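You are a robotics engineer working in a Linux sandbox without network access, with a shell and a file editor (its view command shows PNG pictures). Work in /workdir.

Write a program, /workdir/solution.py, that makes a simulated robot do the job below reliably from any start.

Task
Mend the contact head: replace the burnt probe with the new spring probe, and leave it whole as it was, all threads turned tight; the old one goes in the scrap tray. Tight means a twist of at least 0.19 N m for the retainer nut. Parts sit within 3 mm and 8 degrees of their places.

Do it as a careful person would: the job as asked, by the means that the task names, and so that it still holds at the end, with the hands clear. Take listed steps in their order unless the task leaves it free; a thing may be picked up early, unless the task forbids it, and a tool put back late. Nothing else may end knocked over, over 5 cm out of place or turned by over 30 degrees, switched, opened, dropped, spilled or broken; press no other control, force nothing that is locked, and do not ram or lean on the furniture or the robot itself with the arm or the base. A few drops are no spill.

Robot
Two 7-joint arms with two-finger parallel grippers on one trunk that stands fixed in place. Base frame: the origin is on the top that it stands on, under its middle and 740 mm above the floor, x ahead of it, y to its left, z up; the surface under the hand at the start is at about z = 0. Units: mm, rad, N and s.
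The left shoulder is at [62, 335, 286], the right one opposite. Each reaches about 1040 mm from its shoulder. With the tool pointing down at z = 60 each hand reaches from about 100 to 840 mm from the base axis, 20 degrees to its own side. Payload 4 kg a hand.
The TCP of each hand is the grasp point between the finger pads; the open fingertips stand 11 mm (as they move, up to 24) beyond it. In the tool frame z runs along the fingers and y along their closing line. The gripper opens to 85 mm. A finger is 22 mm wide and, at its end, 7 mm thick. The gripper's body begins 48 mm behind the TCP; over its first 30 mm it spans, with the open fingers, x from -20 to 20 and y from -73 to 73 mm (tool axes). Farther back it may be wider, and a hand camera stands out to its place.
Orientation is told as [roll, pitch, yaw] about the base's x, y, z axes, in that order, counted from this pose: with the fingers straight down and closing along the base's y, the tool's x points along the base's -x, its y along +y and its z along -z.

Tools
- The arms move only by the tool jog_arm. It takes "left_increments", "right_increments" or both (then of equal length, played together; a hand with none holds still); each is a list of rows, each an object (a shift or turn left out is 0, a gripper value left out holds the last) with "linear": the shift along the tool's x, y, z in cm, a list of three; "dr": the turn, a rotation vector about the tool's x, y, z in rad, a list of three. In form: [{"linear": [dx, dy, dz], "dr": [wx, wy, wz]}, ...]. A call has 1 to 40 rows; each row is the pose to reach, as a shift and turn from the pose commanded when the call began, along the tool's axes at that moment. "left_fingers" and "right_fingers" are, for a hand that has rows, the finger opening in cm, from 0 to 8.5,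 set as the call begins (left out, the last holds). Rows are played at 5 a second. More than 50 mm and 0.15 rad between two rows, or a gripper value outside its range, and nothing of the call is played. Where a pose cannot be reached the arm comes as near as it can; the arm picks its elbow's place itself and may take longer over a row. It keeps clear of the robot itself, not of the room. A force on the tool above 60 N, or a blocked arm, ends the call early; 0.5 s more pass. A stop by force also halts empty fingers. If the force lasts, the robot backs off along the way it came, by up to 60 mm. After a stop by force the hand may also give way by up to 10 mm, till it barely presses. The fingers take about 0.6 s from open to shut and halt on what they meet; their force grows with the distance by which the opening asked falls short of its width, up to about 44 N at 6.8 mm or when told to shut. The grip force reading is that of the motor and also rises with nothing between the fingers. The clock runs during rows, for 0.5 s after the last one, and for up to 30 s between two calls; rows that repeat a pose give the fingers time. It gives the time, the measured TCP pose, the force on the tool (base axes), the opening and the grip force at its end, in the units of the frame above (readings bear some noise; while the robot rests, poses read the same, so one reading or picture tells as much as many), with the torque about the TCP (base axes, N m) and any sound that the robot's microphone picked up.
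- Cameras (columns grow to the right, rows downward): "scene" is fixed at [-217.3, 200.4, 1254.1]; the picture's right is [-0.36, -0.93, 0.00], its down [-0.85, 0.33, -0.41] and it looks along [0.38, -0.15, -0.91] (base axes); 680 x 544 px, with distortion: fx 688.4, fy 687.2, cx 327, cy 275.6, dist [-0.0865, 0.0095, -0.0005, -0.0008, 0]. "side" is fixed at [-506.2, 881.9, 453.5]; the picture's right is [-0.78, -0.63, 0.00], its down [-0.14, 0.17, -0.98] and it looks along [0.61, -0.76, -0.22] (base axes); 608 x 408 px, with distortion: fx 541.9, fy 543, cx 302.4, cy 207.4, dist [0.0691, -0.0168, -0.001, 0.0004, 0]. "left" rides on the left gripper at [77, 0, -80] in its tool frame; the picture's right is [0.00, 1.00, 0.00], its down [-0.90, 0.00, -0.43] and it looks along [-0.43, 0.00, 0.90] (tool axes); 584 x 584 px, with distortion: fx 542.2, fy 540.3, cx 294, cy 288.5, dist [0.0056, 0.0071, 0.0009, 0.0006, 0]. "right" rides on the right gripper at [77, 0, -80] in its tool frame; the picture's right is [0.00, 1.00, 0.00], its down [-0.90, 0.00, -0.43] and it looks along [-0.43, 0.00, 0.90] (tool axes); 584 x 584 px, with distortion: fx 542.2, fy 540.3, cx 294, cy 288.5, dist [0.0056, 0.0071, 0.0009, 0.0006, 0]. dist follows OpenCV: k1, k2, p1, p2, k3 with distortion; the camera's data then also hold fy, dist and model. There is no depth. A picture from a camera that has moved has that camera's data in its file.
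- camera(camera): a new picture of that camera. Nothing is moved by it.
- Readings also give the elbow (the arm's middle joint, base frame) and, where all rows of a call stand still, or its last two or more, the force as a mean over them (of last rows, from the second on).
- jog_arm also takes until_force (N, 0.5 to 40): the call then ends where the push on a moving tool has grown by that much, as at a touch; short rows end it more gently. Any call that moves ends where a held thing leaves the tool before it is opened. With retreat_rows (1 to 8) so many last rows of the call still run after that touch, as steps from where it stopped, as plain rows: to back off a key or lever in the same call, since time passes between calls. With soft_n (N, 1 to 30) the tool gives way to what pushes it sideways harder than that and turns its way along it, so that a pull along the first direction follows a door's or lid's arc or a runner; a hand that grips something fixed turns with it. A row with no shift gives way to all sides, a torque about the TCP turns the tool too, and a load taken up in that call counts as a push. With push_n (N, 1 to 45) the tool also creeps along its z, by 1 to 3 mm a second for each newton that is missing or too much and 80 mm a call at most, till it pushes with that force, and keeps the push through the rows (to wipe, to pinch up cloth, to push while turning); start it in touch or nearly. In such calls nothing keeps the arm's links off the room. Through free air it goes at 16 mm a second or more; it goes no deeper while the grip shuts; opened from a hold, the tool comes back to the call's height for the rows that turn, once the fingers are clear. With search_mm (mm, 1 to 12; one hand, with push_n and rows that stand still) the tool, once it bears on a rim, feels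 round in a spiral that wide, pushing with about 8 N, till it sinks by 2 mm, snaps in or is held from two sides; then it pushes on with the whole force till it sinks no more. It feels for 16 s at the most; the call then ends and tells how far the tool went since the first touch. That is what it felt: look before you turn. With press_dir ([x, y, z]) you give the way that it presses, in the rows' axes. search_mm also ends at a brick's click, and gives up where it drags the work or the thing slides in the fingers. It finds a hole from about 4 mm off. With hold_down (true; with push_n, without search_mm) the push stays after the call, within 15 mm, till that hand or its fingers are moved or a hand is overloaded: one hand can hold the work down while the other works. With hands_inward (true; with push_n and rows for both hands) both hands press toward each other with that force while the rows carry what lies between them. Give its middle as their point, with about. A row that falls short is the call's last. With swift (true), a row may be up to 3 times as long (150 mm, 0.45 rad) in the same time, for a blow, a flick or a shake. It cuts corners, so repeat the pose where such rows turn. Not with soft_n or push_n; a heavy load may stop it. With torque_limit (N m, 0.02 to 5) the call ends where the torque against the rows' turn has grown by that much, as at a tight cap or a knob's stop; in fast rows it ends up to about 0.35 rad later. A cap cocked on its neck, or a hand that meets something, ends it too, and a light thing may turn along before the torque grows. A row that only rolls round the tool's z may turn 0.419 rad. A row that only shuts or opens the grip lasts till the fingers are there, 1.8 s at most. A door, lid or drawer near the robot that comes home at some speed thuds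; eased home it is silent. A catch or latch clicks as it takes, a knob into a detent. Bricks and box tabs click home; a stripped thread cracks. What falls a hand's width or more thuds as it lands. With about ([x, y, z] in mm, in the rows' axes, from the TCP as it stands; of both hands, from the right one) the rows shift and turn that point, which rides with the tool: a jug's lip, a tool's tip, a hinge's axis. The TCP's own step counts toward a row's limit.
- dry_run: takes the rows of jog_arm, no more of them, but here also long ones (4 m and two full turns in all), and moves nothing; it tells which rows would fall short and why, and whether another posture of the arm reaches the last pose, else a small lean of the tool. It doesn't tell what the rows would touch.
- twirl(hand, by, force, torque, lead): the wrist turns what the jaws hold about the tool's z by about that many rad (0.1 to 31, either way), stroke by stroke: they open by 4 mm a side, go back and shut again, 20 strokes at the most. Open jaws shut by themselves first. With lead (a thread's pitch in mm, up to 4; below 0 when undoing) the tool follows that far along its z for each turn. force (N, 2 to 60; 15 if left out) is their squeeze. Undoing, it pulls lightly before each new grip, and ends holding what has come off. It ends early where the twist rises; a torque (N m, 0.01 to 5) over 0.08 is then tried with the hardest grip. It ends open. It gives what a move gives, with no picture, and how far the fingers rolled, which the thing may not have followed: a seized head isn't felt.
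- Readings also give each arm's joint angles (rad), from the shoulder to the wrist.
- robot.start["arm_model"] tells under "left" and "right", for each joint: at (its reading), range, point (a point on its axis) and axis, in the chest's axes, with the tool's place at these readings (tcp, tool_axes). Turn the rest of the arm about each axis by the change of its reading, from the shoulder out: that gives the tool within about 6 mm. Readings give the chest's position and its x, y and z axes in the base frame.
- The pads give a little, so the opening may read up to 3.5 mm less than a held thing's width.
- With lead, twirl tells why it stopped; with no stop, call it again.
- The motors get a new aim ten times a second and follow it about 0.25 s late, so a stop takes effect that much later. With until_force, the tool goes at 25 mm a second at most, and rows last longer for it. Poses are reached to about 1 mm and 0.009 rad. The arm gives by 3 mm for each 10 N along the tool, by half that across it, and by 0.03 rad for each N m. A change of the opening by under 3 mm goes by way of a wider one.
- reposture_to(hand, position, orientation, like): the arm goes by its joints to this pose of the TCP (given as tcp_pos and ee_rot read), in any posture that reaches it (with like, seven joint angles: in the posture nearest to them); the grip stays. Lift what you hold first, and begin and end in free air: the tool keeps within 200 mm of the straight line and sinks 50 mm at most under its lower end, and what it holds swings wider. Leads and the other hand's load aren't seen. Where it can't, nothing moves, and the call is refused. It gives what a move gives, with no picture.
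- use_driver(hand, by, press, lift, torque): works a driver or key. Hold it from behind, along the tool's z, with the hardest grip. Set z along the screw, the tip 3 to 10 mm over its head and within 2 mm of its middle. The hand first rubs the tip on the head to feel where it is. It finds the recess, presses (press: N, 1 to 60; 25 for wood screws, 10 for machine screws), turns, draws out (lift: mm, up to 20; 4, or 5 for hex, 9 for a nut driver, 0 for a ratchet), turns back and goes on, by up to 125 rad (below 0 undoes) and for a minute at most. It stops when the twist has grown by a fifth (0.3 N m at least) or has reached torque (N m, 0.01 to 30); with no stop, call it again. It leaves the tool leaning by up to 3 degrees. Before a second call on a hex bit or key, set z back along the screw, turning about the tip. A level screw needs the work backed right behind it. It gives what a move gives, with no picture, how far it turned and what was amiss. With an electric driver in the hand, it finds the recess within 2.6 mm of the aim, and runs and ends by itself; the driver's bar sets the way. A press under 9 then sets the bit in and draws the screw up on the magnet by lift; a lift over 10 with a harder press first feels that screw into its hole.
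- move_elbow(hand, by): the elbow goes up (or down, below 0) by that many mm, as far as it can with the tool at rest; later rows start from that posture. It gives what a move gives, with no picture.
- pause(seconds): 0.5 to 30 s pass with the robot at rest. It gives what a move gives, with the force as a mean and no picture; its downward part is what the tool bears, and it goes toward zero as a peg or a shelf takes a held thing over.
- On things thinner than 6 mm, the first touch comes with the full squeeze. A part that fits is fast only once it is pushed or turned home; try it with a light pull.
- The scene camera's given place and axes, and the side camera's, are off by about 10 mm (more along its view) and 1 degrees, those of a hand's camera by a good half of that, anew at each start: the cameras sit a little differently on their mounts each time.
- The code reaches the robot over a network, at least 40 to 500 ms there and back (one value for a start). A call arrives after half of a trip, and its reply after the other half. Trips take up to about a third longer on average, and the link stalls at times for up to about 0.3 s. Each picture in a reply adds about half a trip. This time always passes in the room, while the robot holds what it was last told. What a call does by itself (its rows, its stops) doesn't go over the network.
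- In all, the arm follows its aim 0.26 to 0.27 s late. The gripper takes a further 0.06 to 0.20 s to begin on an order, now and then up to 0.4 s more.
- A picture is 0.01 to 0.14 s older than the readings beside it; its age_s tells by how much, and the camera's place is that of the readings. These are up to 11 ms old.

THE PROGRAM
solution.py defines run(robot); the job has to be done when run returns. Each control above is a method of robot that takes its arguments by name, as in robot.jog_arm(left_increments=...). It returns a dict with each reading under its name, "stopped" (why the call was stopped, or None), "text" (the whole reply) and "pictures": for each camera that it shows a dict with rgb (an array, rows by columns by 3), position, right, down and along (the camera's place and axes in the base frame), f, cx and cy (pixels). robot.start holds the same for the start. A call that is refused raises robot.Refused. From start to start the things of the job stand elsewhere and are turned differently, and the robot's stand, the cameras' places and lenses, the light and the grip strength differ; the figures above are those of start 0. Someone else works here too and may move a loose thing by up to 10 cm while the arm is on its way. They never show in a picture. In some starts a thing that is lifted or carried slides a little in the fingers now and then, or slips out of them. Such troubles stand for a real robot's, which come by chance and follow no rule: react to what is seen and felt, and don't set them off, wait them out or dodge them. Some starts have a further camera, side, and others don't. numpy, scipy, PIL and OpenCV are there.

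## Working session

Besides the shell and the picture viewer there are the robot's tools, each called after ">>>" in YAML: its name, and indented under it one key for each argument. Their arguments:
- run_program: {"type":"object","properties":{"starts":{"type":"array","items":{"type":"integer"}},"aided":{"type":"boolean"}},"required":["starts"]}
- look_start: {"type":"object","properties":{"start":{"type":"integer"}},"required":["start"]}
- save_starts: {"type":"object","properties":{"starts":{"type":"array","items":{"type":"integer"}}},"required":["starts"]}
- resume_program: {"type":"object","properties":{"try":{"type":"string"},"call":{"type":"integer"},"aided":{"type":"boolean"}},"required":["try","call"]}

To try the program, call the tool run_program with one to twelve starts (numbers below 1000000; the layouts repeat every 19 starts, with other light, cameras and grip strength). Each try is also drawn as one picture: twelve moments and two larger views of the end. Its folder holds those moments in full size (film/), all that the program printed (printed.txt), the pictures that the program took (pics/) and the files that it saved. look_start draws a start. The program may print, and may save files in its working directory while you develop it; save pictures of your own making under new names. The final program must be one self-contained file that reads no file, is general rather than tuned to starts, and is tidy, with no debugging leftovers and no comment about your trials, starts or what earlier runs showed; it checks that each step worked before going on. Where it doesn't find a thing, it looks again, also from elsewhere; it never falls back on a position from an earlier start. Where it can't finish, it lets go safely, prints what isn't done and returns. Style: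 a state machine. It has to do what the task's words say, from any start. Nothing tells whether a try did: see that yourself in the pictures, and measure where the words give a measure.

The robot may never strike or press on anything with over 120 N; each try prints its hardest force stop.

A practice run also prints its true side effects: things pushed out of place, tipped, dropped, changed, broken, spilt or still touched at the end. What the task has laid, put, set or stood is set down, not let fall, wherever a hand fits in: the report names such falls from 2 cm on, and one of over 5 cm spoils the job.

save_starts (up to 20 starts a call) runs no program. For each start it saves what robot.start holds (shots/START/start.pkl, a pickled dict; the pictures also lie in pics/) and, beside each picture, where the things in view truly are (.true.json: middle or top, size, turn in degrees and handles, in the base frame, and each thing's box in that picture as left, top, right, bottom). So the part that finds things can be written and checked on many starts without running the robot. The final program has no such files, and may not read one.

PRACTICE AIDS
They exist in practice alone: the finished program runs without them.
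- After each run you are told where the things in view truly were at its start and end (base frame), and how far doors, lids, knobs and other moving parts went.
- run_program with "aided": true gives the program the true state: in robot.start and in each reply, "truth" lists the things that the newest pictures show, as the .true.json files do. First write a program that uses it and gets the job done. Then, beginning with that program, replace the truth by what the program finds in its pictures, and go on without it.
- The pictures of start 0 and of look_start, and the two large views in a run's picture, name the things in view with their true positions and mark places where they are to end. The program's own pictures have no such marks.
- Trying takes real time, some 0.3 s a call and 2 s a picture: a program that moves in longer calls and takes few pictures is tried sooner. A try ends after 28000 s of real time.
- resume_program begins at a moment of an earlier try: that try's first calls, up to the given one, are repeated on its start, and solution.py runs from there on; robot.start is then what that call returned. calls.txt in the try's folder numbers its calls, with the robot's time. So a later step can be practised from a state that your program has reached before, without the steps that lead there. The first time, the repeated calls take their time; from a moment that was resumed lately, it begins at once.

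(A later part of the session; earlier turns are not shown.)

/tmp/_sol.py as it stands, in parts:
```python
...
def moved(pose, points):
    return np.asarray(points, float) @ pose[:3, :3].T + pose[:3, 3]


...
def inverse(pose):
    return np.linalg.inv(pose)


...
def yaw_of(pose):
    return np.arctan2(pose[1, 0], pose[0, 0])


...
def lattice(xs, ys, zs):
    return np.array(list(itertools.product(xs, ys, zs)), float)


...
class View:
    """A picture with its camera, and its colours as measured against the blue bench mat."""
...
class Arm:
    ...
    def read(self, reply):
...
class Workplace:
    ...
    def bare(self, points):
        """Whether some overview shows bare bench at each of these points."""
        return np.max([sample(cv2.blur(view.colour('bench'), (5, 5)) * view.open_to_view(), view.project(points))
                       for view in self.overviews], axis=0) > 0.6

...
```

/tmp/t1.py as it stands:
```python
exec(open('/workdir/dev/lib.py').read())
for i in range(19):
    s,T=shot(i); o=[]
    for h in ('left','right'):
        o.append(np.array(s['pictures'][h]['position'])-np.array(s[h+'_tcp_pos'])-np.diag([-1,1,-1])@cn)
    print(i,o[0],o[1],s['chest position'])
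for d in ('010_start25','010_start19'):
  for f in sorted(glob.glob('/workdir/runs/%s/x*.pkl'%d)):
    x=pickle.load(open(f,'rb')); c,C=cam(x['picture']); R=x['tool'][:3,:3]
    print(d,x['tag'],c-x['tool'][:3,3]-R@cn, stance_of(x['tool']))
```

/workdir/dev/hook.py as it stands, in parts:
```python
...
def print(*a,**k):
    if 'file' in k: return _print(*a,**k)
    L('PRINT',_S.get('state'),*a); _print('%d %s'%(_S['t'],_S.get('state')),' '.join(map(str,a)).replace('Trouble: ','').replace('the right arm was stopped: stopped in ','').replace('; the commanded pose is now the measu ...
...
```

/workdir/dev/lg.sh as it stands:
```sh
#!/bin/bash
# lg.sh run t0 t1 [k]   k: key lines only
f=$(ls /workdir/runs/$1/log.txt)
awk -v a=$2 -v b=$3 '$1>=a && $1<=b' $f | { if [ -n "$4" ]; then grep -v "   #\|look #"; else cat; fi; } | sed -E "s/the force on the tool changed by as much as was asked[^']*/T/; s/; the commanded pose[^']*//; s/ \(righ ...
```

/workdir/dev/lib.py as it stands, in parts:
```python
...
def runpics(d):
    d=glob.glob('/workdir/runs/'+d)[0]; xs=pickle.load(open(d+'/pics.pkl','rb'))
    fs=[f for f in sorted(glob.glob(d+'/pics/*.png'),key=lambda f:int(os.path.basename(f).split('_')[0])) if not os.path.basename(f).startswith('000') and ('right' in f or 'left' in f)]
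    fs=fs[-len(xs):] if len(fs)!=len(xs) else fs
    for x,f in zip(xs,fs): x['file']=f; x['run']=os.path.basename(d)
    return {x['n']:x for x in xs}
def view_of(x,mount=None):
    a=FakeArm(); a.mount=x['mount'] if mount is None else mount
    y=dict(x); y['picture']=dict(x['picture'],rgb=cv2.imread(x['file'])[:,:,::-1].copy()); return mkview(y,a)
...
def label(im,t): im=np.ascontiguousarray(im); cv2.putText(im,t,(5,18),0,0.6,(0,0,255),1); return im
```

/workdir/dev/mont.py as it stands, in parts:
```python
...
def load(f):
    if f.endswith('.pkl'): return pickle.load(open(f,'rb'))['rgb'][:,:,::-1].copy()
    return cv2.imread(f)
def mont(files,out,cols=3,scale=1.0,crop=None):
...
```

```bash
cd /workdir; grep -H "LOCATE burnt\|LOCATE new" -B1 runs/015*/log.txt | grep -v "^--" | sed 's/runs.015_start//; s/.log.txt//' | cut -c1-150; dev/lg.sh 015_start84 555 585 | grep look; dev/lg.sh 015_start84 710 716 | grep look
```

```text
74- 602.5   match new probe 5 ([435.1, -17.7, 6.0], -114, 90) 0.73
74: 602.5   LOCATE new probe ok ([435.1, -17.7, 6.0], 38, 90) TRUE ([434.0, -19.0, 6.0], -22.0, 90, [-2.0, 13.0])
74- 713.2   match new probe 5 ([333.4, 279.7, 23.0], 35, 0) 0.32
74: 713.2   LOCATE new probe ok ([333.4, 279.7, 23.0], 35, 0) TRUE ([334.0, 279.0, 23.0], -146.0, 0, [0.0, 46.0])
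75- 522.1   match new probe 5 ([457.3, -92.8, 6.0], -40, 90) 0.57
75: 522.1   LOCATE new probe ok ([457.3, -92.8, 6.0], 111, 90) TRUE ([457.0, -92.0, 6.0], 50.0, 90, [-2.0, 14.0])
75- 612.2   match new probe 5 ([372.9, -137.2, 6.0], -87, 90) 0.56
75: 612.2   LOCATE new probe ok ([372.9, -137.2, 6.0], 65, 90) TRUE ([373.0, -137.0, 6.0], -176.0, 90, [-1.0, 13.0])
75- 718.1   match new probe 5 ([596.9, -226.3, 23.0], 41, 0) 0.38
75: 718.1   LOCATE new probe ok ([596.9, -226.3, 23.0], 41, 0) TRUE ([597.0, -226.0, 23.0], -79.0, 0, [0.0, 46.0])
77- 567.7   match new probe 1 ([-33.4, 267.1, 6.0], 70, 90) 0.27
77: 567.7   LOCATE new probe ok ([-33.4, 267.1, 6.0], -138, 90) TRUE ([-38.0, 255.0, 6.0], 157.0, 90, [-2.0, 14.0])
77- 665.4   match new probe 5 ([177.8, 217.9, 6.0], 24, 90) 0.59
77: 665.4   LOCATE new probe ok ([177.8, 217.9, 6.0], 176, 90) TRUE ([179.0, 218.0, 6.0], -65.0, 90, [-1.0, 13.0])
77- 777.0   match new probe 5 ([91.7, 202.2, 23.0], -94, 0) 0.59
77: 777.0   LOCATE new probe ok ([91.7, 202.2, 23.0], -94, 0) TRUE ([92.0, 202.0, 23.0], 130.0, 0, [0.0, 46.0])
77- 849.6   match new probe 5 ([114.7, 191.2, 6.0], -23, 90) 0.59
77: 849.6   LOCATE new probe ok ([114.7, 191.2, 6.0], 128, 90) TRUE ([115.0, 191.0, 6.0], 67.0, 90, [-2.0, 14.0])
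77- 951.0   match new probe 5 ([21.7, 163.7, 6.0], 22, 90) 0.59
77: 951.0   LOCATE new probe ok ([21.7, 163.7, 6.0], 173, 90) TRUE ([21.0, 163.0, 6.0], 112.0, 90, [0.0, 12.0])
77-1048.9   match new probe 3 ([289.3, 471.0, 23.0], 176, 0) 0.52
77:1048.9   LOCATE new probe ok ([289.3, 471.0, 23.0], 176, 0) TRUE ([289.0, 471.0, 23.0], -73.0, 0, [0.0, 46.0])
77-1136.1   match new probe 5 ([217.5, 184.4, 23.0], 44, 0) 0.46
77:1136.1   LOCATE new probe ok ([217.5, 184.4, 23.0], 44, 0) TRUE ([217.0, 184.0, 23.0], -163.0, 0, [0.0, 46.0])
79- 621.6   match new probe 5 ([611.9, 0.4, 50.7], 120, 90) 0.91
79: 621.6   LOCATE new probe ok ([611.9, 0.4, 50.7], -151, 90) TRUE ([612.0, 1.0, 52.0], 119.0, 89, [43.0, 61.0])
79- 710.7   match new probe 5 ([587.9, -244.1, 6.0], -62, 90) 0.54
79: 710.7   LOCATE new probe ok ([587.9, -244.1, 6.0], 90, 90) TRUE ([587.0, -244.0, 6.0], 29.0, 90, [-3.0, 14.0])
79- 861.4   match new probe 5 ([498.3, -100.1, 23.0], 86, 0) 0.34
79: 861.4   LOCATE new probe ok ([498.3, -100.1, 23.0], 86, 0) TRUE ([499.0, -100.0, 23.0], 164.0, 0, [0.0, 46.0])
80- 530.1   match new probe 5 ([604.4, 79.7, 23.0], -129, 0) 0.33
80: 530.1   LOCATE new probe ok ([604.4, 79.7, 23.0], -129, 0) TRUE ([604.0, 80.0, 23.0], -83.0, 0, [0.0, 46.0])
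80- 634.5   match new probe 5 ([604.7, 79.7, 23.0], -68, 0) 0.33
80: 634.5   LOCATE new probe ok ([604.7, 79.7, 23.0], -68, 0) TRUE ([605.0, 79.0, 23.0], -74.0, 0, [0.0, 46.0])
81- 676.4   match new probe 5 ([317.6, -241.3, 67.8], 156, 1) 0.87
81: 676.4   LOCATE new probe ok ([317.6, -241.3, 67.8], -117, 1) TRUE ([318.0, -241.0, 69.0], -66.0, 0, [46.0, 92.0])
81- 759.4   match new probe 5 ([399.6, -196.4, 6.0], -53, 90) 0.56
81: 759.4   LOCATE new probe ok ([399.6, -196.4, 6.0], 98, 90) TRUE ([400.0, -196.0, 6.0], -144.0, 90, [0.0, 12.0])
81- 860.1   match new probe 5 ([658.0, -297.5, 23.0], 20, 0) 0.43
81: 860.1   LOCATE new probe ok ([658.0, -297.5, 23.0], 20, 0) TRUE ([658.0, -298.0, 23.0], 76.0, 0, [0.0, 46.0])
82- 428.2   match burnt probe 5 ([602.7, 0.5, 6.0], 173, 90) 0.78
82: 428.2   LOCATE burnt probe ok ([602.7, 0.5, 6.0], -36, 90) TRUE ([603.0, 0.0, 6.0], -97.0, 90, [0.0, 12.0])
82- 491.7   match burnt probe 5 ([603.9, 3.9, 6.0], 168, 90) 0.74
82: 491.7   LOCATE burnt probe ok ([603.9, 3.9, 6.0], -41, 90) TRUE ([605.0, 4.0, 6.0], -101.0, 90, [0.0, 13.0])
82- 570.3   match burnt probe 5 ([633.0, -208.6, 6.0], -102, 90) 0.76
82: 570.3   LOCATE burnt probe ok ([633.0, -208.6, 6.0], 49, 90) TRUE ([633.0, -208.0, 6.0], -11.0, 90, [-1.0, 13.0])
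82- 702.2   match burnt probe 5 ([471.3, -227.2, 23.0], 122, 0) 0.51
82: 702.2   LOCATE burnt probe ok ([471.3, -227.2, 23.0], 122, 0) TRUE ([471.0, -227.0, 23.0], -134.0, 0, [0.0, 46.0])
82- 832.3   match new probe 5 ([496.0, -9.7, 55.0], -7, 0) 0.6
82: 832.3   LOCATE new probe ok ([496.0, -9.7, 55.0], -7, 0) TRUE ([496.0, -10.0, 55.0], 86.0, 0, [32.0, 78.0])
84- 487.5   match burnt probe 5 ([256.6, -52.3, 6.0], -11, 90) 0.81
84: 487.5   LOCATE burnt probe ok ([256.6, -52.3, 6.0], 140, 90) TRUE ([256.0, -52.0, 6.0], -100.0, 90, [-2.0, 14.0])
84- 584.5   match burnt probe 5 ([239.6, 39.8, 50.4], 180, 90) 0.16
84: 584.5   LOCATE burnt probe ok ([239.6, 39.8, 50.4], -90, 90) TRUE ([131.0, 225.0, 23.0], 117.0, 0, [0.0, 46.0])
84- 647.4   match burnt probe 5 ([131.7, 224.8, 23.0], 176, 0) 0.6
84: 647.4   LOCATE burnt probe ok ([131.7, 224.8, 23.0], 176, 0) TRUE ([131.0, 225.0, 23.0], 117.0, 0, [0.0, 46.0])
84- 761.2   match burnt probe 5 ([260.2, -169.7, 26.1], -93, 2) 0.94
84: 761.2   LOCATE burnt probe ok ([260.2, -169.7, 26.1], -65, 2) TRUE ([260.0, -169.0, 27.0], 16.0, 0, [4.0, 50.0])
 561.4 look #196 [126. 189.9 344.7 1.44 0.44]
 570.0 look #200 [283.7 -23.9 152.4 -0.88 -0.15]
 574.9 look #203 [298.9 41.7 154.2 0.42 -0.15]
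 579.6 look #206 [239.3 75.6 154.9 1.72 -0.15]
 584.5 look #209 [192. 25.5 153.8 3.02 -0.15]
 715.5 look #268 [ 258. -168.3 117.4 -0.79 0.2 ]
```

```bash
cd /workdir; python3 dev/t1.py '013*' 'burnt probe'; dev/lg.sh 015_start77 500 1150 k | grep -v "NO WAY" | cut -c1-170; python3 - <<'EOF'
exec(open('/workdir/dev/lib.py').read())
P=runpics('015_start84'); mont.mont([cv2.imread(P[n]['file']) for n in (196,203,268)],'/workdir/v/m.png',3,0.8)
EOF
```

```text
burnt 59 err [ 0.3 -0.4  0. ] tilt 0/0 z 23 match 0.72 0.47 7.4s seen
burnt 60 err [-0.5  0.4  0. ] tilt 90/90 z 6 match 0.92 0.73 12.3s seen
burnt 61 err [ 0.1 -0.7  0. ] tilt 90/90 z 6 match 0.78 0.52 12.5s seen
burnt 62 err [-0.1  0.4 -1.3] tilt 1/0 z 69 match 0.95 0.55 8.6s seen
burnt 63 err [0.6 0.4 0. ] tilt 90/90 z 6 match 0.75 0.54 12.4s seen
burnt 64 err [-0.3  0.3 -2.2] tilt 81/80 z 10 match 0.88 0.52 11.2s seen
 506.0 PRINT fit_new_probe Trouble: the right arm was stopped: stopped in row 14: the held thing left the tool
 506.0 STATE recover (share 0.63)
 515.8 match new probe 1 ([396.2, -109.2, 23.0], -97, 0) 0.0
 540.9 match new probe 5 ([413.8, 130.4, 23.0], -56, 0) 0.0
 562.3 match new probe 1 ([326.5, -156.6, 23.0], 44, 0) 0.0
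 567.7 match new probe 1 ([-33.4, 267.1, 6.0], 70, 90) 0.27
 567.7 match new probe 1 ([-33.4, 267.1, 6.0], 70, 90) 0.27
 567.7 LOCATE new probe ok ([-33.4, 267.1, 6.0], -138, 90) TRUE ([-38.0, 255.0, 6.0], 157.0, 90, [-2.0, 14.0])
 567.7 TUMBLE new probe
 567.7 pinches (73, array([[-38.63, 252.5 , 27.62, 4.37, -0.19]]), np.float64(34.0))
 632.7 TUMBLED True ([164.3, 219.8, 6.0], -155, 90)
 639.4 match new probe 1 ([179.3, 217.8, 6.0], 24, 90) 0.64
 665.4 match new probe 5 ([177.8, 217.9, 6.0], 24, 90) 0.59
 665.4 LOCATE new probe ok ([177.8, 217.9, 6.0], 176, 90) TRUE ([179.0, 218.0, 6.0], -65.0, 90, [-1.0, 13.0])
 665.4 TUMBLE new probe
 665.4 pinches (821, array([[183.15, 220.31, 27.66, 0.43, -0.66]]), np.float64(34.0))
 736.8 TUMBLED True ([92.2, 202.0, 23.0], 24, 0)
 750.9 match new probe 1 ([91.9, 202.0, 23.0], 108, 0) 0.89
 777.0 match new probe 5 ([91.7, 202.2, 23.0], -94, 0) 0.59
 777.0 LOCATE new probe ok ([91.7, 202.2, 23.0], -94, 0) TRUE ([92.0, 202.0, 23.0], 130.0, 0, [0.0, 46.0])
 777.0 STATE fit_new_probe (share 0.59)
 793.3 confirm new probe ok ([91.7, 202.0, 23.0], -107, 0) share 0.64 TRUE ([92.0, 202.0, 23.0], 130.0, 0, [0.0, 46.0])
 809.2 DROP new probe at [ 92. 201.5 71.6]
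 810.6 PRINT fit_new_probe Trouble: dropped on purpose.
 810.6 STATE recover (share 0.64)
 822.7 match new probe 1 ([114.8, 190.5, 6.0], -22, 90) 0.59
 849.6 match new probe 5 ([114.7, 191.2, 6.0], -23, 90) 0.59
 849.6 LOCATE new probe ok ([114.7, 191.2, 6.0], 128, 90) TRUE ([115.0, 191.0, 6.0], 67.0, 90, [-2.0, 14.0])
 849.6 TUMBLE new probe
 849.6 pinches (127, array([[100.89, 197.06, 26.76, 2.74, 0.01]]), np.float64(34.0))
 916.3 TUMBLED True ([20.5, 165.9, 6.0], 22, 90)
 924.2 match new probe 1 ([21.7, 163.7, 6.0], 22, 90) 0.61
 951.0 match new probe 5 ([21.7, 163.7, 6.0], 22, 90) 0.59
 951.0 LOCATE new probe ok ([21.7, 163.7, 6.0], 173, 90) TRUE ([21.0, 163.0, 6.0], 112.0, 90, [0.0, 12.0])
 951.0 TUMBLE new probe
 951.0 pinches (552, array([[ 27.58, 166.04, 27.69, 0.38, -0.65]]), np.float64(34.0))
1026.0 TUMBLED True ([289.5, 471.8, 23.0], -68, 0)
1034.1 match new probe 1 ([289.1, 469.5, 23.0], 20, 0) -0.03
1038.9 match new probe 1 ([289.5, 472.2, 23.0], -72, 0) 0.08
1048.9 match new probe 3 ([289.3, 471.0, 23.0], 176, 0) 0.52
1048.9 LOCATE new probe ok ([289.3, 471.0, 23.0], 176, 0) TRUE ([289.0, 471.0, 23.0], -73.0, 0, [0.0, 46.0])
1048.9 TUMBLE new probe
1048.9 pinches (200, array([[289.31, 467.01, 34.02, 1.57, 0.55]]), np.float64(34.0))
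1104.4 TUMBLED True ([217.6, 184.3, 23.0], 180, 0)
1111.0 match new probe 1 ([217.6, 184.4, 23.0], -137, 0) 0.96
1136.1 match new probe 5 ([217.5, 184.4, 23.0], 44, 0) 0.46
1136.1 LOCATE new probe ok ([217.5, 184.4, 23.0], 44, 0) TRUE ([217.0, 184.0, 23.0], -163.0, 0, [0.0, 46.0])
1136.1 STATE fit_new_probe (share 0.46)
1149.0 confirm new probe ok ([217.4, 184.3, 23.0], 19, 0) share 0.63 TRUE ([217.0, 184.0, 23.0], -163.0, 0, [0.0, 46.0])
```

View /workdir/v/m.png

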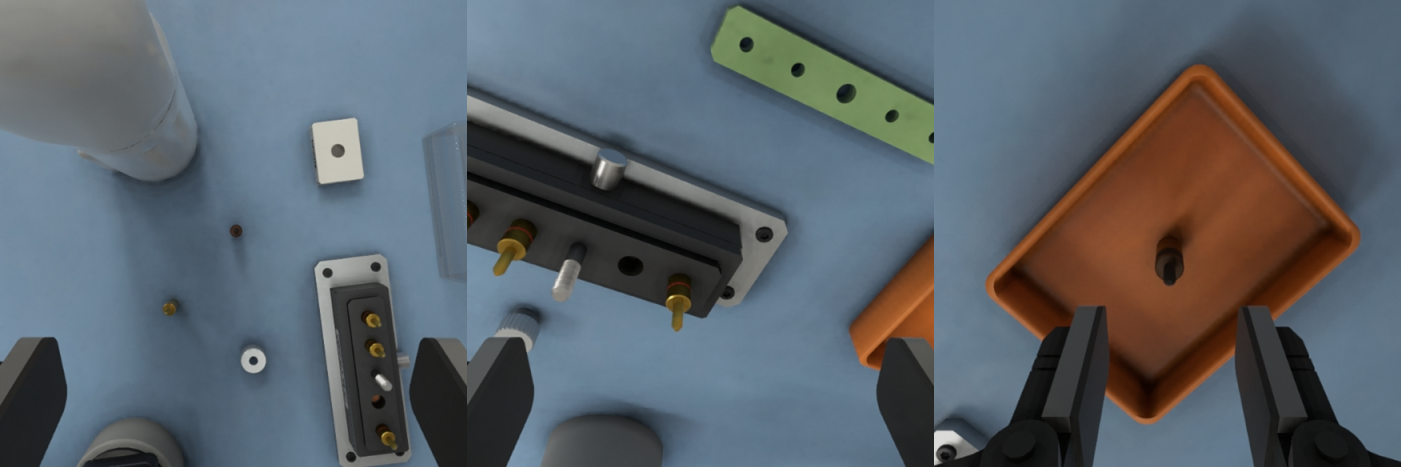

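```bash
cd /workdir; grep -n "PRINT" runs/015_start77/log.txt | head -8 | cut -c1-200; ls runs/015_start77/film | head -3; ls shots | tr '\n' ' '; python3 - <<'EOF'
exec(open('/workdir/dev/lib.py').read())
ims=[]
for s in (73,74,75,76,77,78,79,80,81,82,83,84):
    f=glob.glob('/workdir/runs/015_start%d/pics/000_scene.png'%s)
    ims.append(label(cv2.imread(f[0]),str(s)))
mont.mont(ims,'/workdir/v/m.png',4,0.55)
EOF
```

```text
137: 506.0 PRINT fit_new_probe Trouble: the right arm was stopped: stopped in row 14 (right hand): the held thing left the tool; the commanded pose is now the measured one.
243: 810.6 PRINT fit_new_probe Trouble: dropped on purpose.
393:1234.0 PRINT fit_retainer Trouble: the right arm was stopped: stopped in row 7 (right hand): the held thing left the tool; the commanded pose is now the measured one.
447:1341.3 PRINT recover Trouble: the right arm was stopped: stopped (right hand): the force on the tool passed its limit at 60 N (the readings are from after the stop); the commanded pose is now the 
515:1450.0 PRINT recover Trouble: the right arm was stopped: stopped (right hand): the force on the tool passed its limit at 60 N (the readings are from after the stop); the commanded pose is now the 
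583:1558.7 PRINT recover Trouble: the right arm was stopped: stopped (right hand): the force on the tool passed its limit at 60 N (the readings are from after the stop); the commanded pose is now the 
651:1666.7 PRINT recover Trouble: the right arm was stopped: stopped (right hand): the force on the tool passed its limit at 60 N (the readings are from after the stop); the commanded pose is now the 
719:1776.3 PRINT recover Trouble: the right arm was stopped: stopped (right hand): the force on the tool passed its limit at 60 N (the readings are from after the stop); the commanded pose is now the 
00_0s.png
01_61s.png
02_115s.png
0 1 10 11 12 13 14 15 16 17 18 2 3 4 5 6 7 8 9 
```

View /workdir/v/m.png

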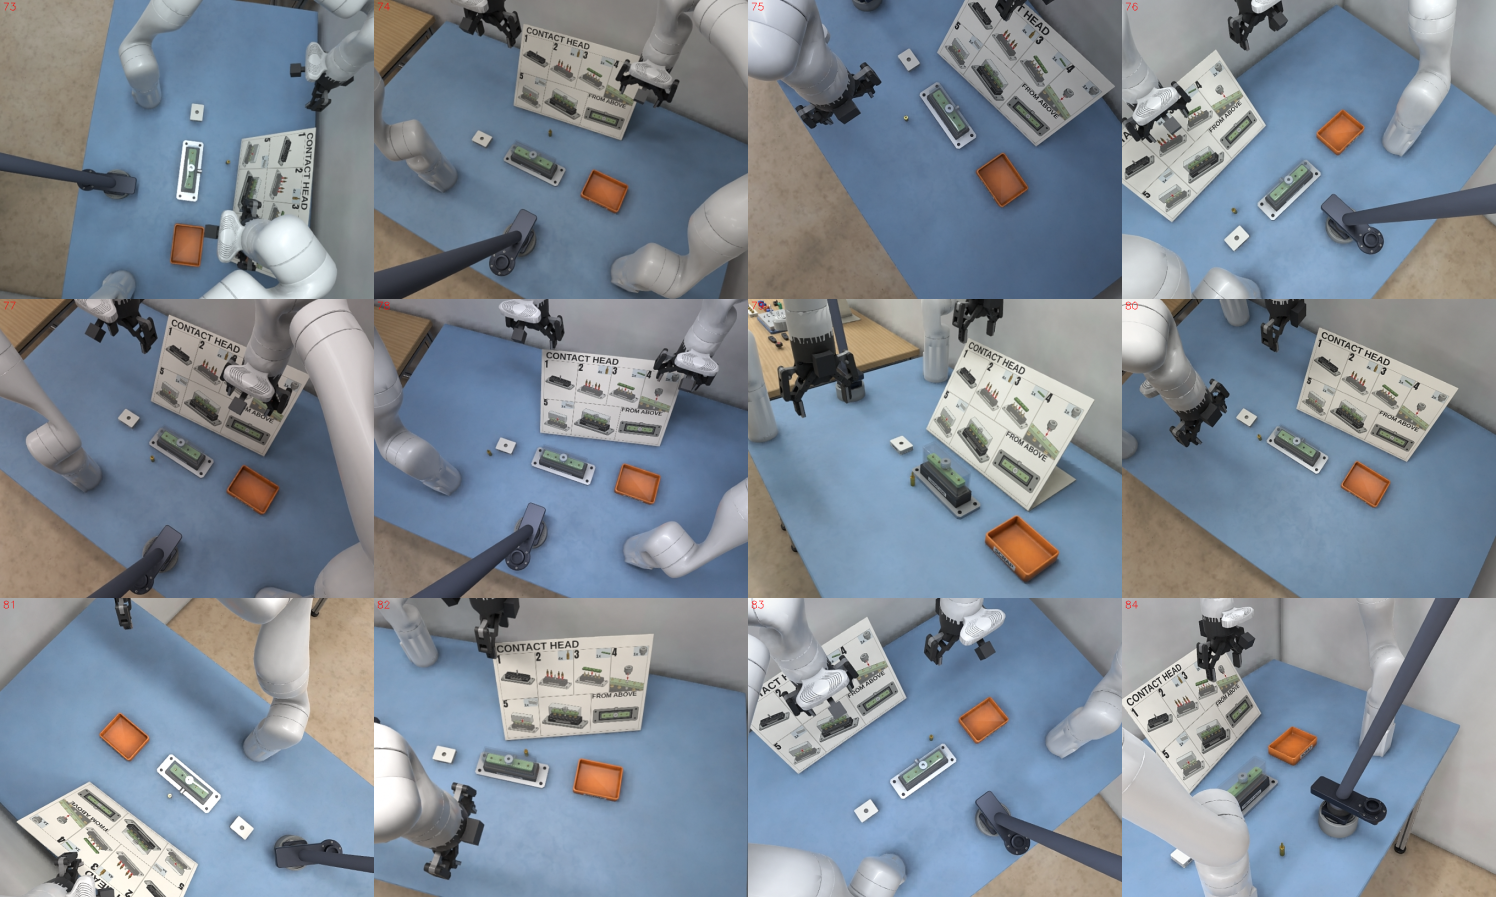

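```bash
cd /workdir; sed -n 440,447p runs/015_start77/log.txt | cut -c1-200; cat > /tmp/t.py <<'EOF'
exec(open('/workdir/dev/lib.py').read())
import json
np.set_printoptions(precision=0,suppress=True,linewidth=200)
for s in range(73,85):
    d='015_start%d'%s; P=runpics(d); xs=list(P.values()); head=xs[-1]['where']['contact head']
    j=json.load(open('/workdir/runs/%s/pics/000_scene.json'%d)); j['rgb']=cv2.imread('/workdir/runs/%s/pics/000_scene.png'%d)[:,:,::-1].copy()
    class W(Workplace):
        def __init__(s): pass
    w=W(); out=[]
    for vs in ([View(j)],[view_of(x) for x in xs[:11]],[view_of(x) for x in xs if x['tool'][2,3]>300][:40]):
        w.overviews=vs; t=np.arange(-1500,1501,20)
        b=w.bare(moved(head,lattice(t,range(-300,301,20),[0]))).reshape(len(t),-1).sum(1)
        out.append(t[b>4][[0,-1]])
    print(s,head[:2,3],np.degrees(yaw_of(head)).round(),out,'shoulder',moved(inverse(head),[62,-335,0])[0].round())
EOF
python3 /tmp/t.py
```

```text
1329.0   match retainer 1 ([38.6, -635.4, 5.0], -131, 0) 0.0
1333.8    #507 reposture_to {'hand': 'right'} [-41.4, -492.9, 331.4] [-0.51  0.44]  w 85.2 F [0.1, 0.1, -1.0] Mz 0.0 q [-0.15  0.09  2.25] 
1335.0    #508 jog_arm {'n': 1, 'fingers': 8.5} [-41.4, -492.9, 331.4] [-0.51  0.44]  w 85.2 F [-0.2, -1.2, -0.2] Mz 0.0 q [-0.16  0.09  2.24] 
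1336.3   look #510 [ -41.4  -492.9   331.3    -0.52    0.44]
1336.3   match retainer 1 ([-171.1, -607.3, 5.0], -179, 0) 0.0
1341.3    #511 reposture_to {'hand': 'right'} [74.1, -586.9, 307.6] [-0.6   0.22]  w 85.2 F [0.1, 0.5, 0.3] Mz 0.02 q [-0.19  0.07  1.2 ] ['stops so far: 1, the hardest at 60 N', 'stopped (right hand)
1341.3   LOCATE retainer RAISED ([198.9, 361.0, 85.4], 90, 0) TRUE ([202.0, 367.0, 12.0], -93.0, 90, [0.0, 24.0])
1341.3 PRINT recover Trouble: the right arm was stopped: stopped (right hand): the force on the tool passed its limit at 60 N (the readings are from after the stop); the commanded pose is now the meas
73 [240.  80.] 90.0 [array([-440,  680]), array([-460,  480]), array([-480,  480])] shoulder -415.0
74 [240.  80.] 90.0 [array([-660,  700]), array([-440,  500]), array([-500,  500])] shoulder -415.0
75 [470. -10.] -180.0 [array([-700,  500]), array([-500,  440]), array([-520,  540])] shoulder 408.0
76 [190.  30.] 90.0 [array([-700,  400]), array([-460,  460]), array([-480,  460])] shoulder -365.0
77 [290. 130.] 90.0 [array([-580,  660]), array([-480,  480]), array([-680,  680])] shoulder -465.0
78 [240. -20.] 90.0 [array([-680,  660]), array([-500,  460]), array([-500,  560])] shoulder -315.0
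79 [570. -10.] 180.0 [array([-420,  740]), array([-480,  440]), array([-560,  440])] shoulder 508.0
80 [570. -10.] -180.0 [array([-680,  680]), array([-480,  440]), array([-580,  460])] shoulder 508.0
81 [ 290. -233.] 135.0 [array([-700,  600]), array([-520,  440]), array([-580,  520])] shoulder 89.0
82 [470. -10.] 0.0 [array([-540,  680]), array([-440,  480]), array([-680,  520])] shoulder -408.0
83 [240.  80.] 90.0 [array([-700,  520]), array([-460,  480]), array([-480,  600])] shoulder -415.0
84 [240.  80.] 90.0 [array([-680,  340]), array([-460,  480]), array([-500,  480])] shoulder -415.0
```

```bash
cd /workdir; grep -n "PRINT" runs/015_start76/log.txt | cut -c1-160; grep -n "twirl" runs/015_start76/log.txt | sed -E "s/'hand': 'right', //; s/ +/ /g" | cut -c1-330
```

```text
72: 322.5 PRINT remove_nut Trouble: dropped on purpose.
108: 815.6 PRINT remove_nut Trouble: the nut does not come off its thread.
147:1328.3 PRINT remove_nut Trouble: the nut does not come off its thread.
184:1852.3 PRINT remove_nut Trouble: the nut does not come off its thread.
309:2498.1 PRINT fit_retainer Trouble: dropped on purpose.
63: 210.6 #63 twirl {'by': -31, 'force': 25, 'lead': -1.25} [190.0, 29.6, 108.0] [-1.14 -0.01] w 36.1 F [0.5, -0.1, -0.2] Mz 0.02 q [ 0.88 -1.27 2.96] ['fingers rolled: -16.406', 'strokes: 6']
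64: 278.4 #64 twirl {'by': -31, 'force': 25, 'lead': -1.25} [190.4, 29.6, 111.4] [-1.15 -0.01] w 35.1 F [-0.4, 0.0, 0.9] Mz -0.02 q [ 0.9 -1.31 2.96] ['fingers rolled: -12.566', 'strokes: 5']
65: 312.8 #65 twirl {'by': -31, 'force': 25, 'lead': -1.25} [190.9, 29.7, 118.6] [-1.15 -0.01] w 23.1 F [0.6, 0.3, -1.4] Mz -0.01 q [ 0.9 -1.33 2.96] ['fingers rolled: -6.283', 'strokes: 3', 'stopped: it has come off its thread and is still held']
102: 470.4 #106 twirl {'by': -31, 'force': 25, 'lead': -1.25} [190.3, 30.1, 113.3] [ 2.99 -0.01] w 36.4 F [0.2, -0.9, 0.3] Mz 0.02 q [ 0.59 -0.79 1.19] ['fingers rolled: -7.976', 'strokes: 9']
103: 535.1 #107 twirl {'by': -31, 'force': 25, 'lead': -1.25} [190.0, 30.2, 115.0] [ 2.97 -0.02] w 37.0 F [0.8, -0.6, -0.4] Mz -0.02 q [ 0.59 -0.78 1.16] ['fingers rolled: -6.248', 'strokes: 8']
104: 600.2 #108 twirl {'by': -31, 'force': 25, 'lead': -1.25} [190.6, 30.0, 116.0] [ 2.97 -0.02] w 37.0 F [-0.2, -0.2, 0.7] Mz -0.02 q [ 0.59 -0.79 1.16] ['fingers rolled: -6.248', 'strokes: 8']
105: 674.6 #109 twirl {'by': -31, 'force': 25, 'lead': -1.25} [189.4, 30.4, 117.3] [ 2.98 -0.03] w 37.0 F [0.2, 0.3, -2.2] Mz -0.01 q [ 0.59 -0.79 1.15] ['fingers rolled: -6.248', 'strokes: 9']
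106: 749.7 #110 twirl {'by': -31, 'force': 25, 'lead': -1.25} [189.2, 30.5, 119.9] [ 2.97 -0.03] w 37.0 F [0.1, 0.4, -0.1] Mz -0.03 q [ 0.58 -0.79 1.14] ['fingers rolled: -6.231', 'strokes: 9']
107: 815.6 #111 twirl {'by': -31, 'force': 25, 'lead': -1.25} [190.0, 30.5, 122.2] [ 2.97 -0.04] w 36.8 F [0.0, 0.1, -0.3] Mz -0.03 q [ 0.58 -0.78 1.15] ['fingers rolled: -6.248', 'strokes: 8']
141: 974.4 #150 twirl {'by': -31, 'force': 25, 'lead': -1.25} [190.4, 30.0, 113.8] [2.99 0. ] w 36.7 F [-0.1, -0.9, -0.4] Mz 0.01 q [ 0.56 -0.72 1.26] ['fingers rolled: -7.976', 'strokes: 10']
142:1048.2 #151 twirl {'by': -31, 'force': 25, 'lead': -1.25} [190.2, 30.0, 114.2] [ 2.99 -0. ] w 37.4 F [0.0, -0.5, 0.2] Mz -0.02 q [ 0.58 -0.78 1.21] ['fingers rolled: -6.248', 'strokes: 9']
143:1122.4 #152 twirl {'by': -31, 'force': 25, 'lead': -1.25} [190.1, 29.9, 114.9] [ 2.97 -0. ] w 37.4 F [-1.3, -0.4, -0.7] Mz 0.01 q [ 0.59 -0.79 1.18] ['fingers rolled: -6.248', 'strokes: 9']
144:1187.8 #153 twirl {'by': -31, 'force': 25, 'lead': -1.25} [190.5, 29.9, 116.3] [ 2.97 -0. ] w 37.4 F [-0.7, 0.2, -0.4] Mz -0.02 q [ 0.58 -0.8 1.18] ['fingers rolled: -6.248', 'strokes: 8']
145:1262.1 #154 twirl {'by': -31, 'force': 25, 'lead': -1.25} [190.6, 29.8, 117.2] [2.96 0. ] w 37.4 F [-0.8, 0.9, 0.2] Mz 0.04 q [ 0.58 -0.81 1.17] ['fingers rolled: -6.231', 'strokes: 9']
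146:1328.3 #155 twirl {'by': -31, 'force': 25, 'lead': -1.25} [190.5, 29.8, 117.6] [ 2.98 -0.01] w 37.4 F [0.2, 0.4, -0.1] Mz 0.01 q [ 0.58 -0.81 1.17] ['fingers rolled: -6.248', 'strokes: 8']
178:1473.4 #192 twirl {'by': -31, 'force': 25, 'lead': -1.25} [189.9, 29.8, 114.0] [2.99 0. ] w 36.5 F [0.2, -0.1, 0.3] Mz 0.01 q [ 0.56 -0.72 1.26] ['fingers rolled: -7.994', 'strokes: 9']
179:1556.6 #193 twirl {'by': -31, 'force': 25, 'lead': -1.25} [190.5, 29.8, 115.4] [2.97 0. ] w 37.1 F [0.1, 0.2, -0.1] Mz 0.0 q [ 0.57 -0.77 1.2 ] ['fingers rolled: -6.248', 'strokes: 10']
180:1621.4 #194 twirl {'by': -31, 'force': 25, 'lead': -1.25} [190.0, 29.9, 117.0] [2.97 0. ] w 36.3 F [0.4, -0.5, -0.4] Mz 0.01 q [ 0.58 -0.79 1.19] ['fingers rolled: -6.248', 'strokes: 8']
181:1704.3 #195 twirl {'by': -31, 'force': 25, 'lead': -1.25} [190.1, 29.9, 117.9] [2.97 0.01] w 37.4 F [-0.5, -0.6, 0.3] Mz 0.01 q [ 0.58 -0.81 1.19] ['fingers rolled: -6.231', 'strokes: 10']
182:1787.1 #196 twirl {'by': -31, 'force': 25, 'lead': -1.25} [190.1, 29.9, 119.3] [2.98 0.02] w 37.4 F [-0.1, -0.4, -0.3] Mz 0.0 q [ 0.58 -0.83 1.2 ] ['fingers rolled: -6.231', 'strokes: 10']
183:1852.3 #197 twirl {'by': -31, 'force': 25, 'lead': -1.25} [191.1, 29.6, 121.5] [2.97 0.02] w 37.4 F [0.2, -0.7, -0.2] Mz 0.0 q [ 0.58 -0.83 1.2 ] ['fingers rolled: -6.248', 'strokes: 8']
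215:2004.5 #233 twirl {'by': -31, 'force': 25, 'lead': -1.25} [190.3, 29.8, 113.4] [2.99 0. ] w 36.2 F [-0.6, -0.6, -0.4] Mz 0.02 q [ 0.57 -0.73 1.25] ['fingers rolled: -7.976', 'strokes: 10']
216:2069.8 #234 twirl {'by': -31, 'force': 25, 'lead': -1.25} [190.4, 29.9, 114.1] [2.97 0.01] w 37.2 F [0.7, 0.1, -0.8] Mz 0.0 q [ 0.58 -0.77 1.22] ['fingers rolled: -6.248', 'strokes: 8']
217:2153.4 #235 twirl {'by': -31, 'force': 25, 'lead': -1.25} [190.1, 29.9, 115.3] [2.97 0.01] w 37.2 F [0.7, 0.5, 0.0] Mz 0.02 q [ 0.59 -0.79 1.19] ['fingers rolled: -6.231', 'strokes: 10']
218:2229.1 #236 twirl {'by': -31, 'force': 25, 'lead': -1.25} [190.2, 29.8, 117.3] [2.97 0. ] w 36.0 F [-0.3, -0.2, 0.1] Mz -0.01 q [ 0.58 -0.8 1.18] ['fingers rolled: -6.248', 'strokes: 9']
219:2295.3 #237 twirl {'by': -31, 'force': 25, 'lead': -1.25} [190.9, 30.0, 124.0] [-1.14 -0.01] w 23.3 F [0.3, 0.6, -0.2] Mz 0.0 q [ 0.89 -1.34 2.98] ['fingers rolled: -8.395', 'strokes: 8', 'stopped: it has come off its thread and is still held']
390:2733.8 #447 twirl {'by': 31, 'force': 15, 'lead': 1.25, 'torque': 0.3} [189.8, 29.8, 110.2] [-2.28 -0. ] w 36.7 F [0.3, 0.7, -0.9] Mz 0.04 q [ 0.52 0.69 -3.02] ['fingers rolled: 15.882', 'strokes: 6']
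391:2804.3 #448 twirl {'by': 31, 'force': 15, 'lead': 1.25, 'torque': 0.3} [189.6, 29.5, 107.1] [-2.28 -0. ] w 35.1 F [-1.3, -0.1, -0.3] Mz 0.0 q [ 0.52 0.65 -3.05] ['fingers rolled: 15.708', 'strokes: 6']
392:2838.8 #449 twirl {'by': 31, 'force': 15, 'lead': 1.25, 'torque': 0.3} [190.0, 29.8, 106.1] [0.44 0.01] w 35.1 F [0.9, -0.3, 0.1] Mz -0.01 q [ 0.47 -0.11 -0.87] ['fingers rolled: 3.351', 'strokes: 4', 'stopped: the twist at the wrist rose to the torque asked for']
```

>>> save_starts:
  starts: [76,77,82,83]

```text
shots/76: start.pkl, pics/000_scene.true.json, pics/000_right.true.json, pics/000_left.true.json, pics/000_side.true.json
shots/77: start.pkl, pics/000_scene.true.json, pics/000_right.true.json, pics/000_left.true.json, pics/000_side.true.json
shots/82: start.pkl, pics/000_scene.true.json, pics/000_right.true.json, pics/000_left.true.json, pics/000_side.true.json
shots/83: start.pkl, pics/000_scene.true.json, pics/000_right.true.json, pics/000_left.true.json, pics/000_side.true.json
```

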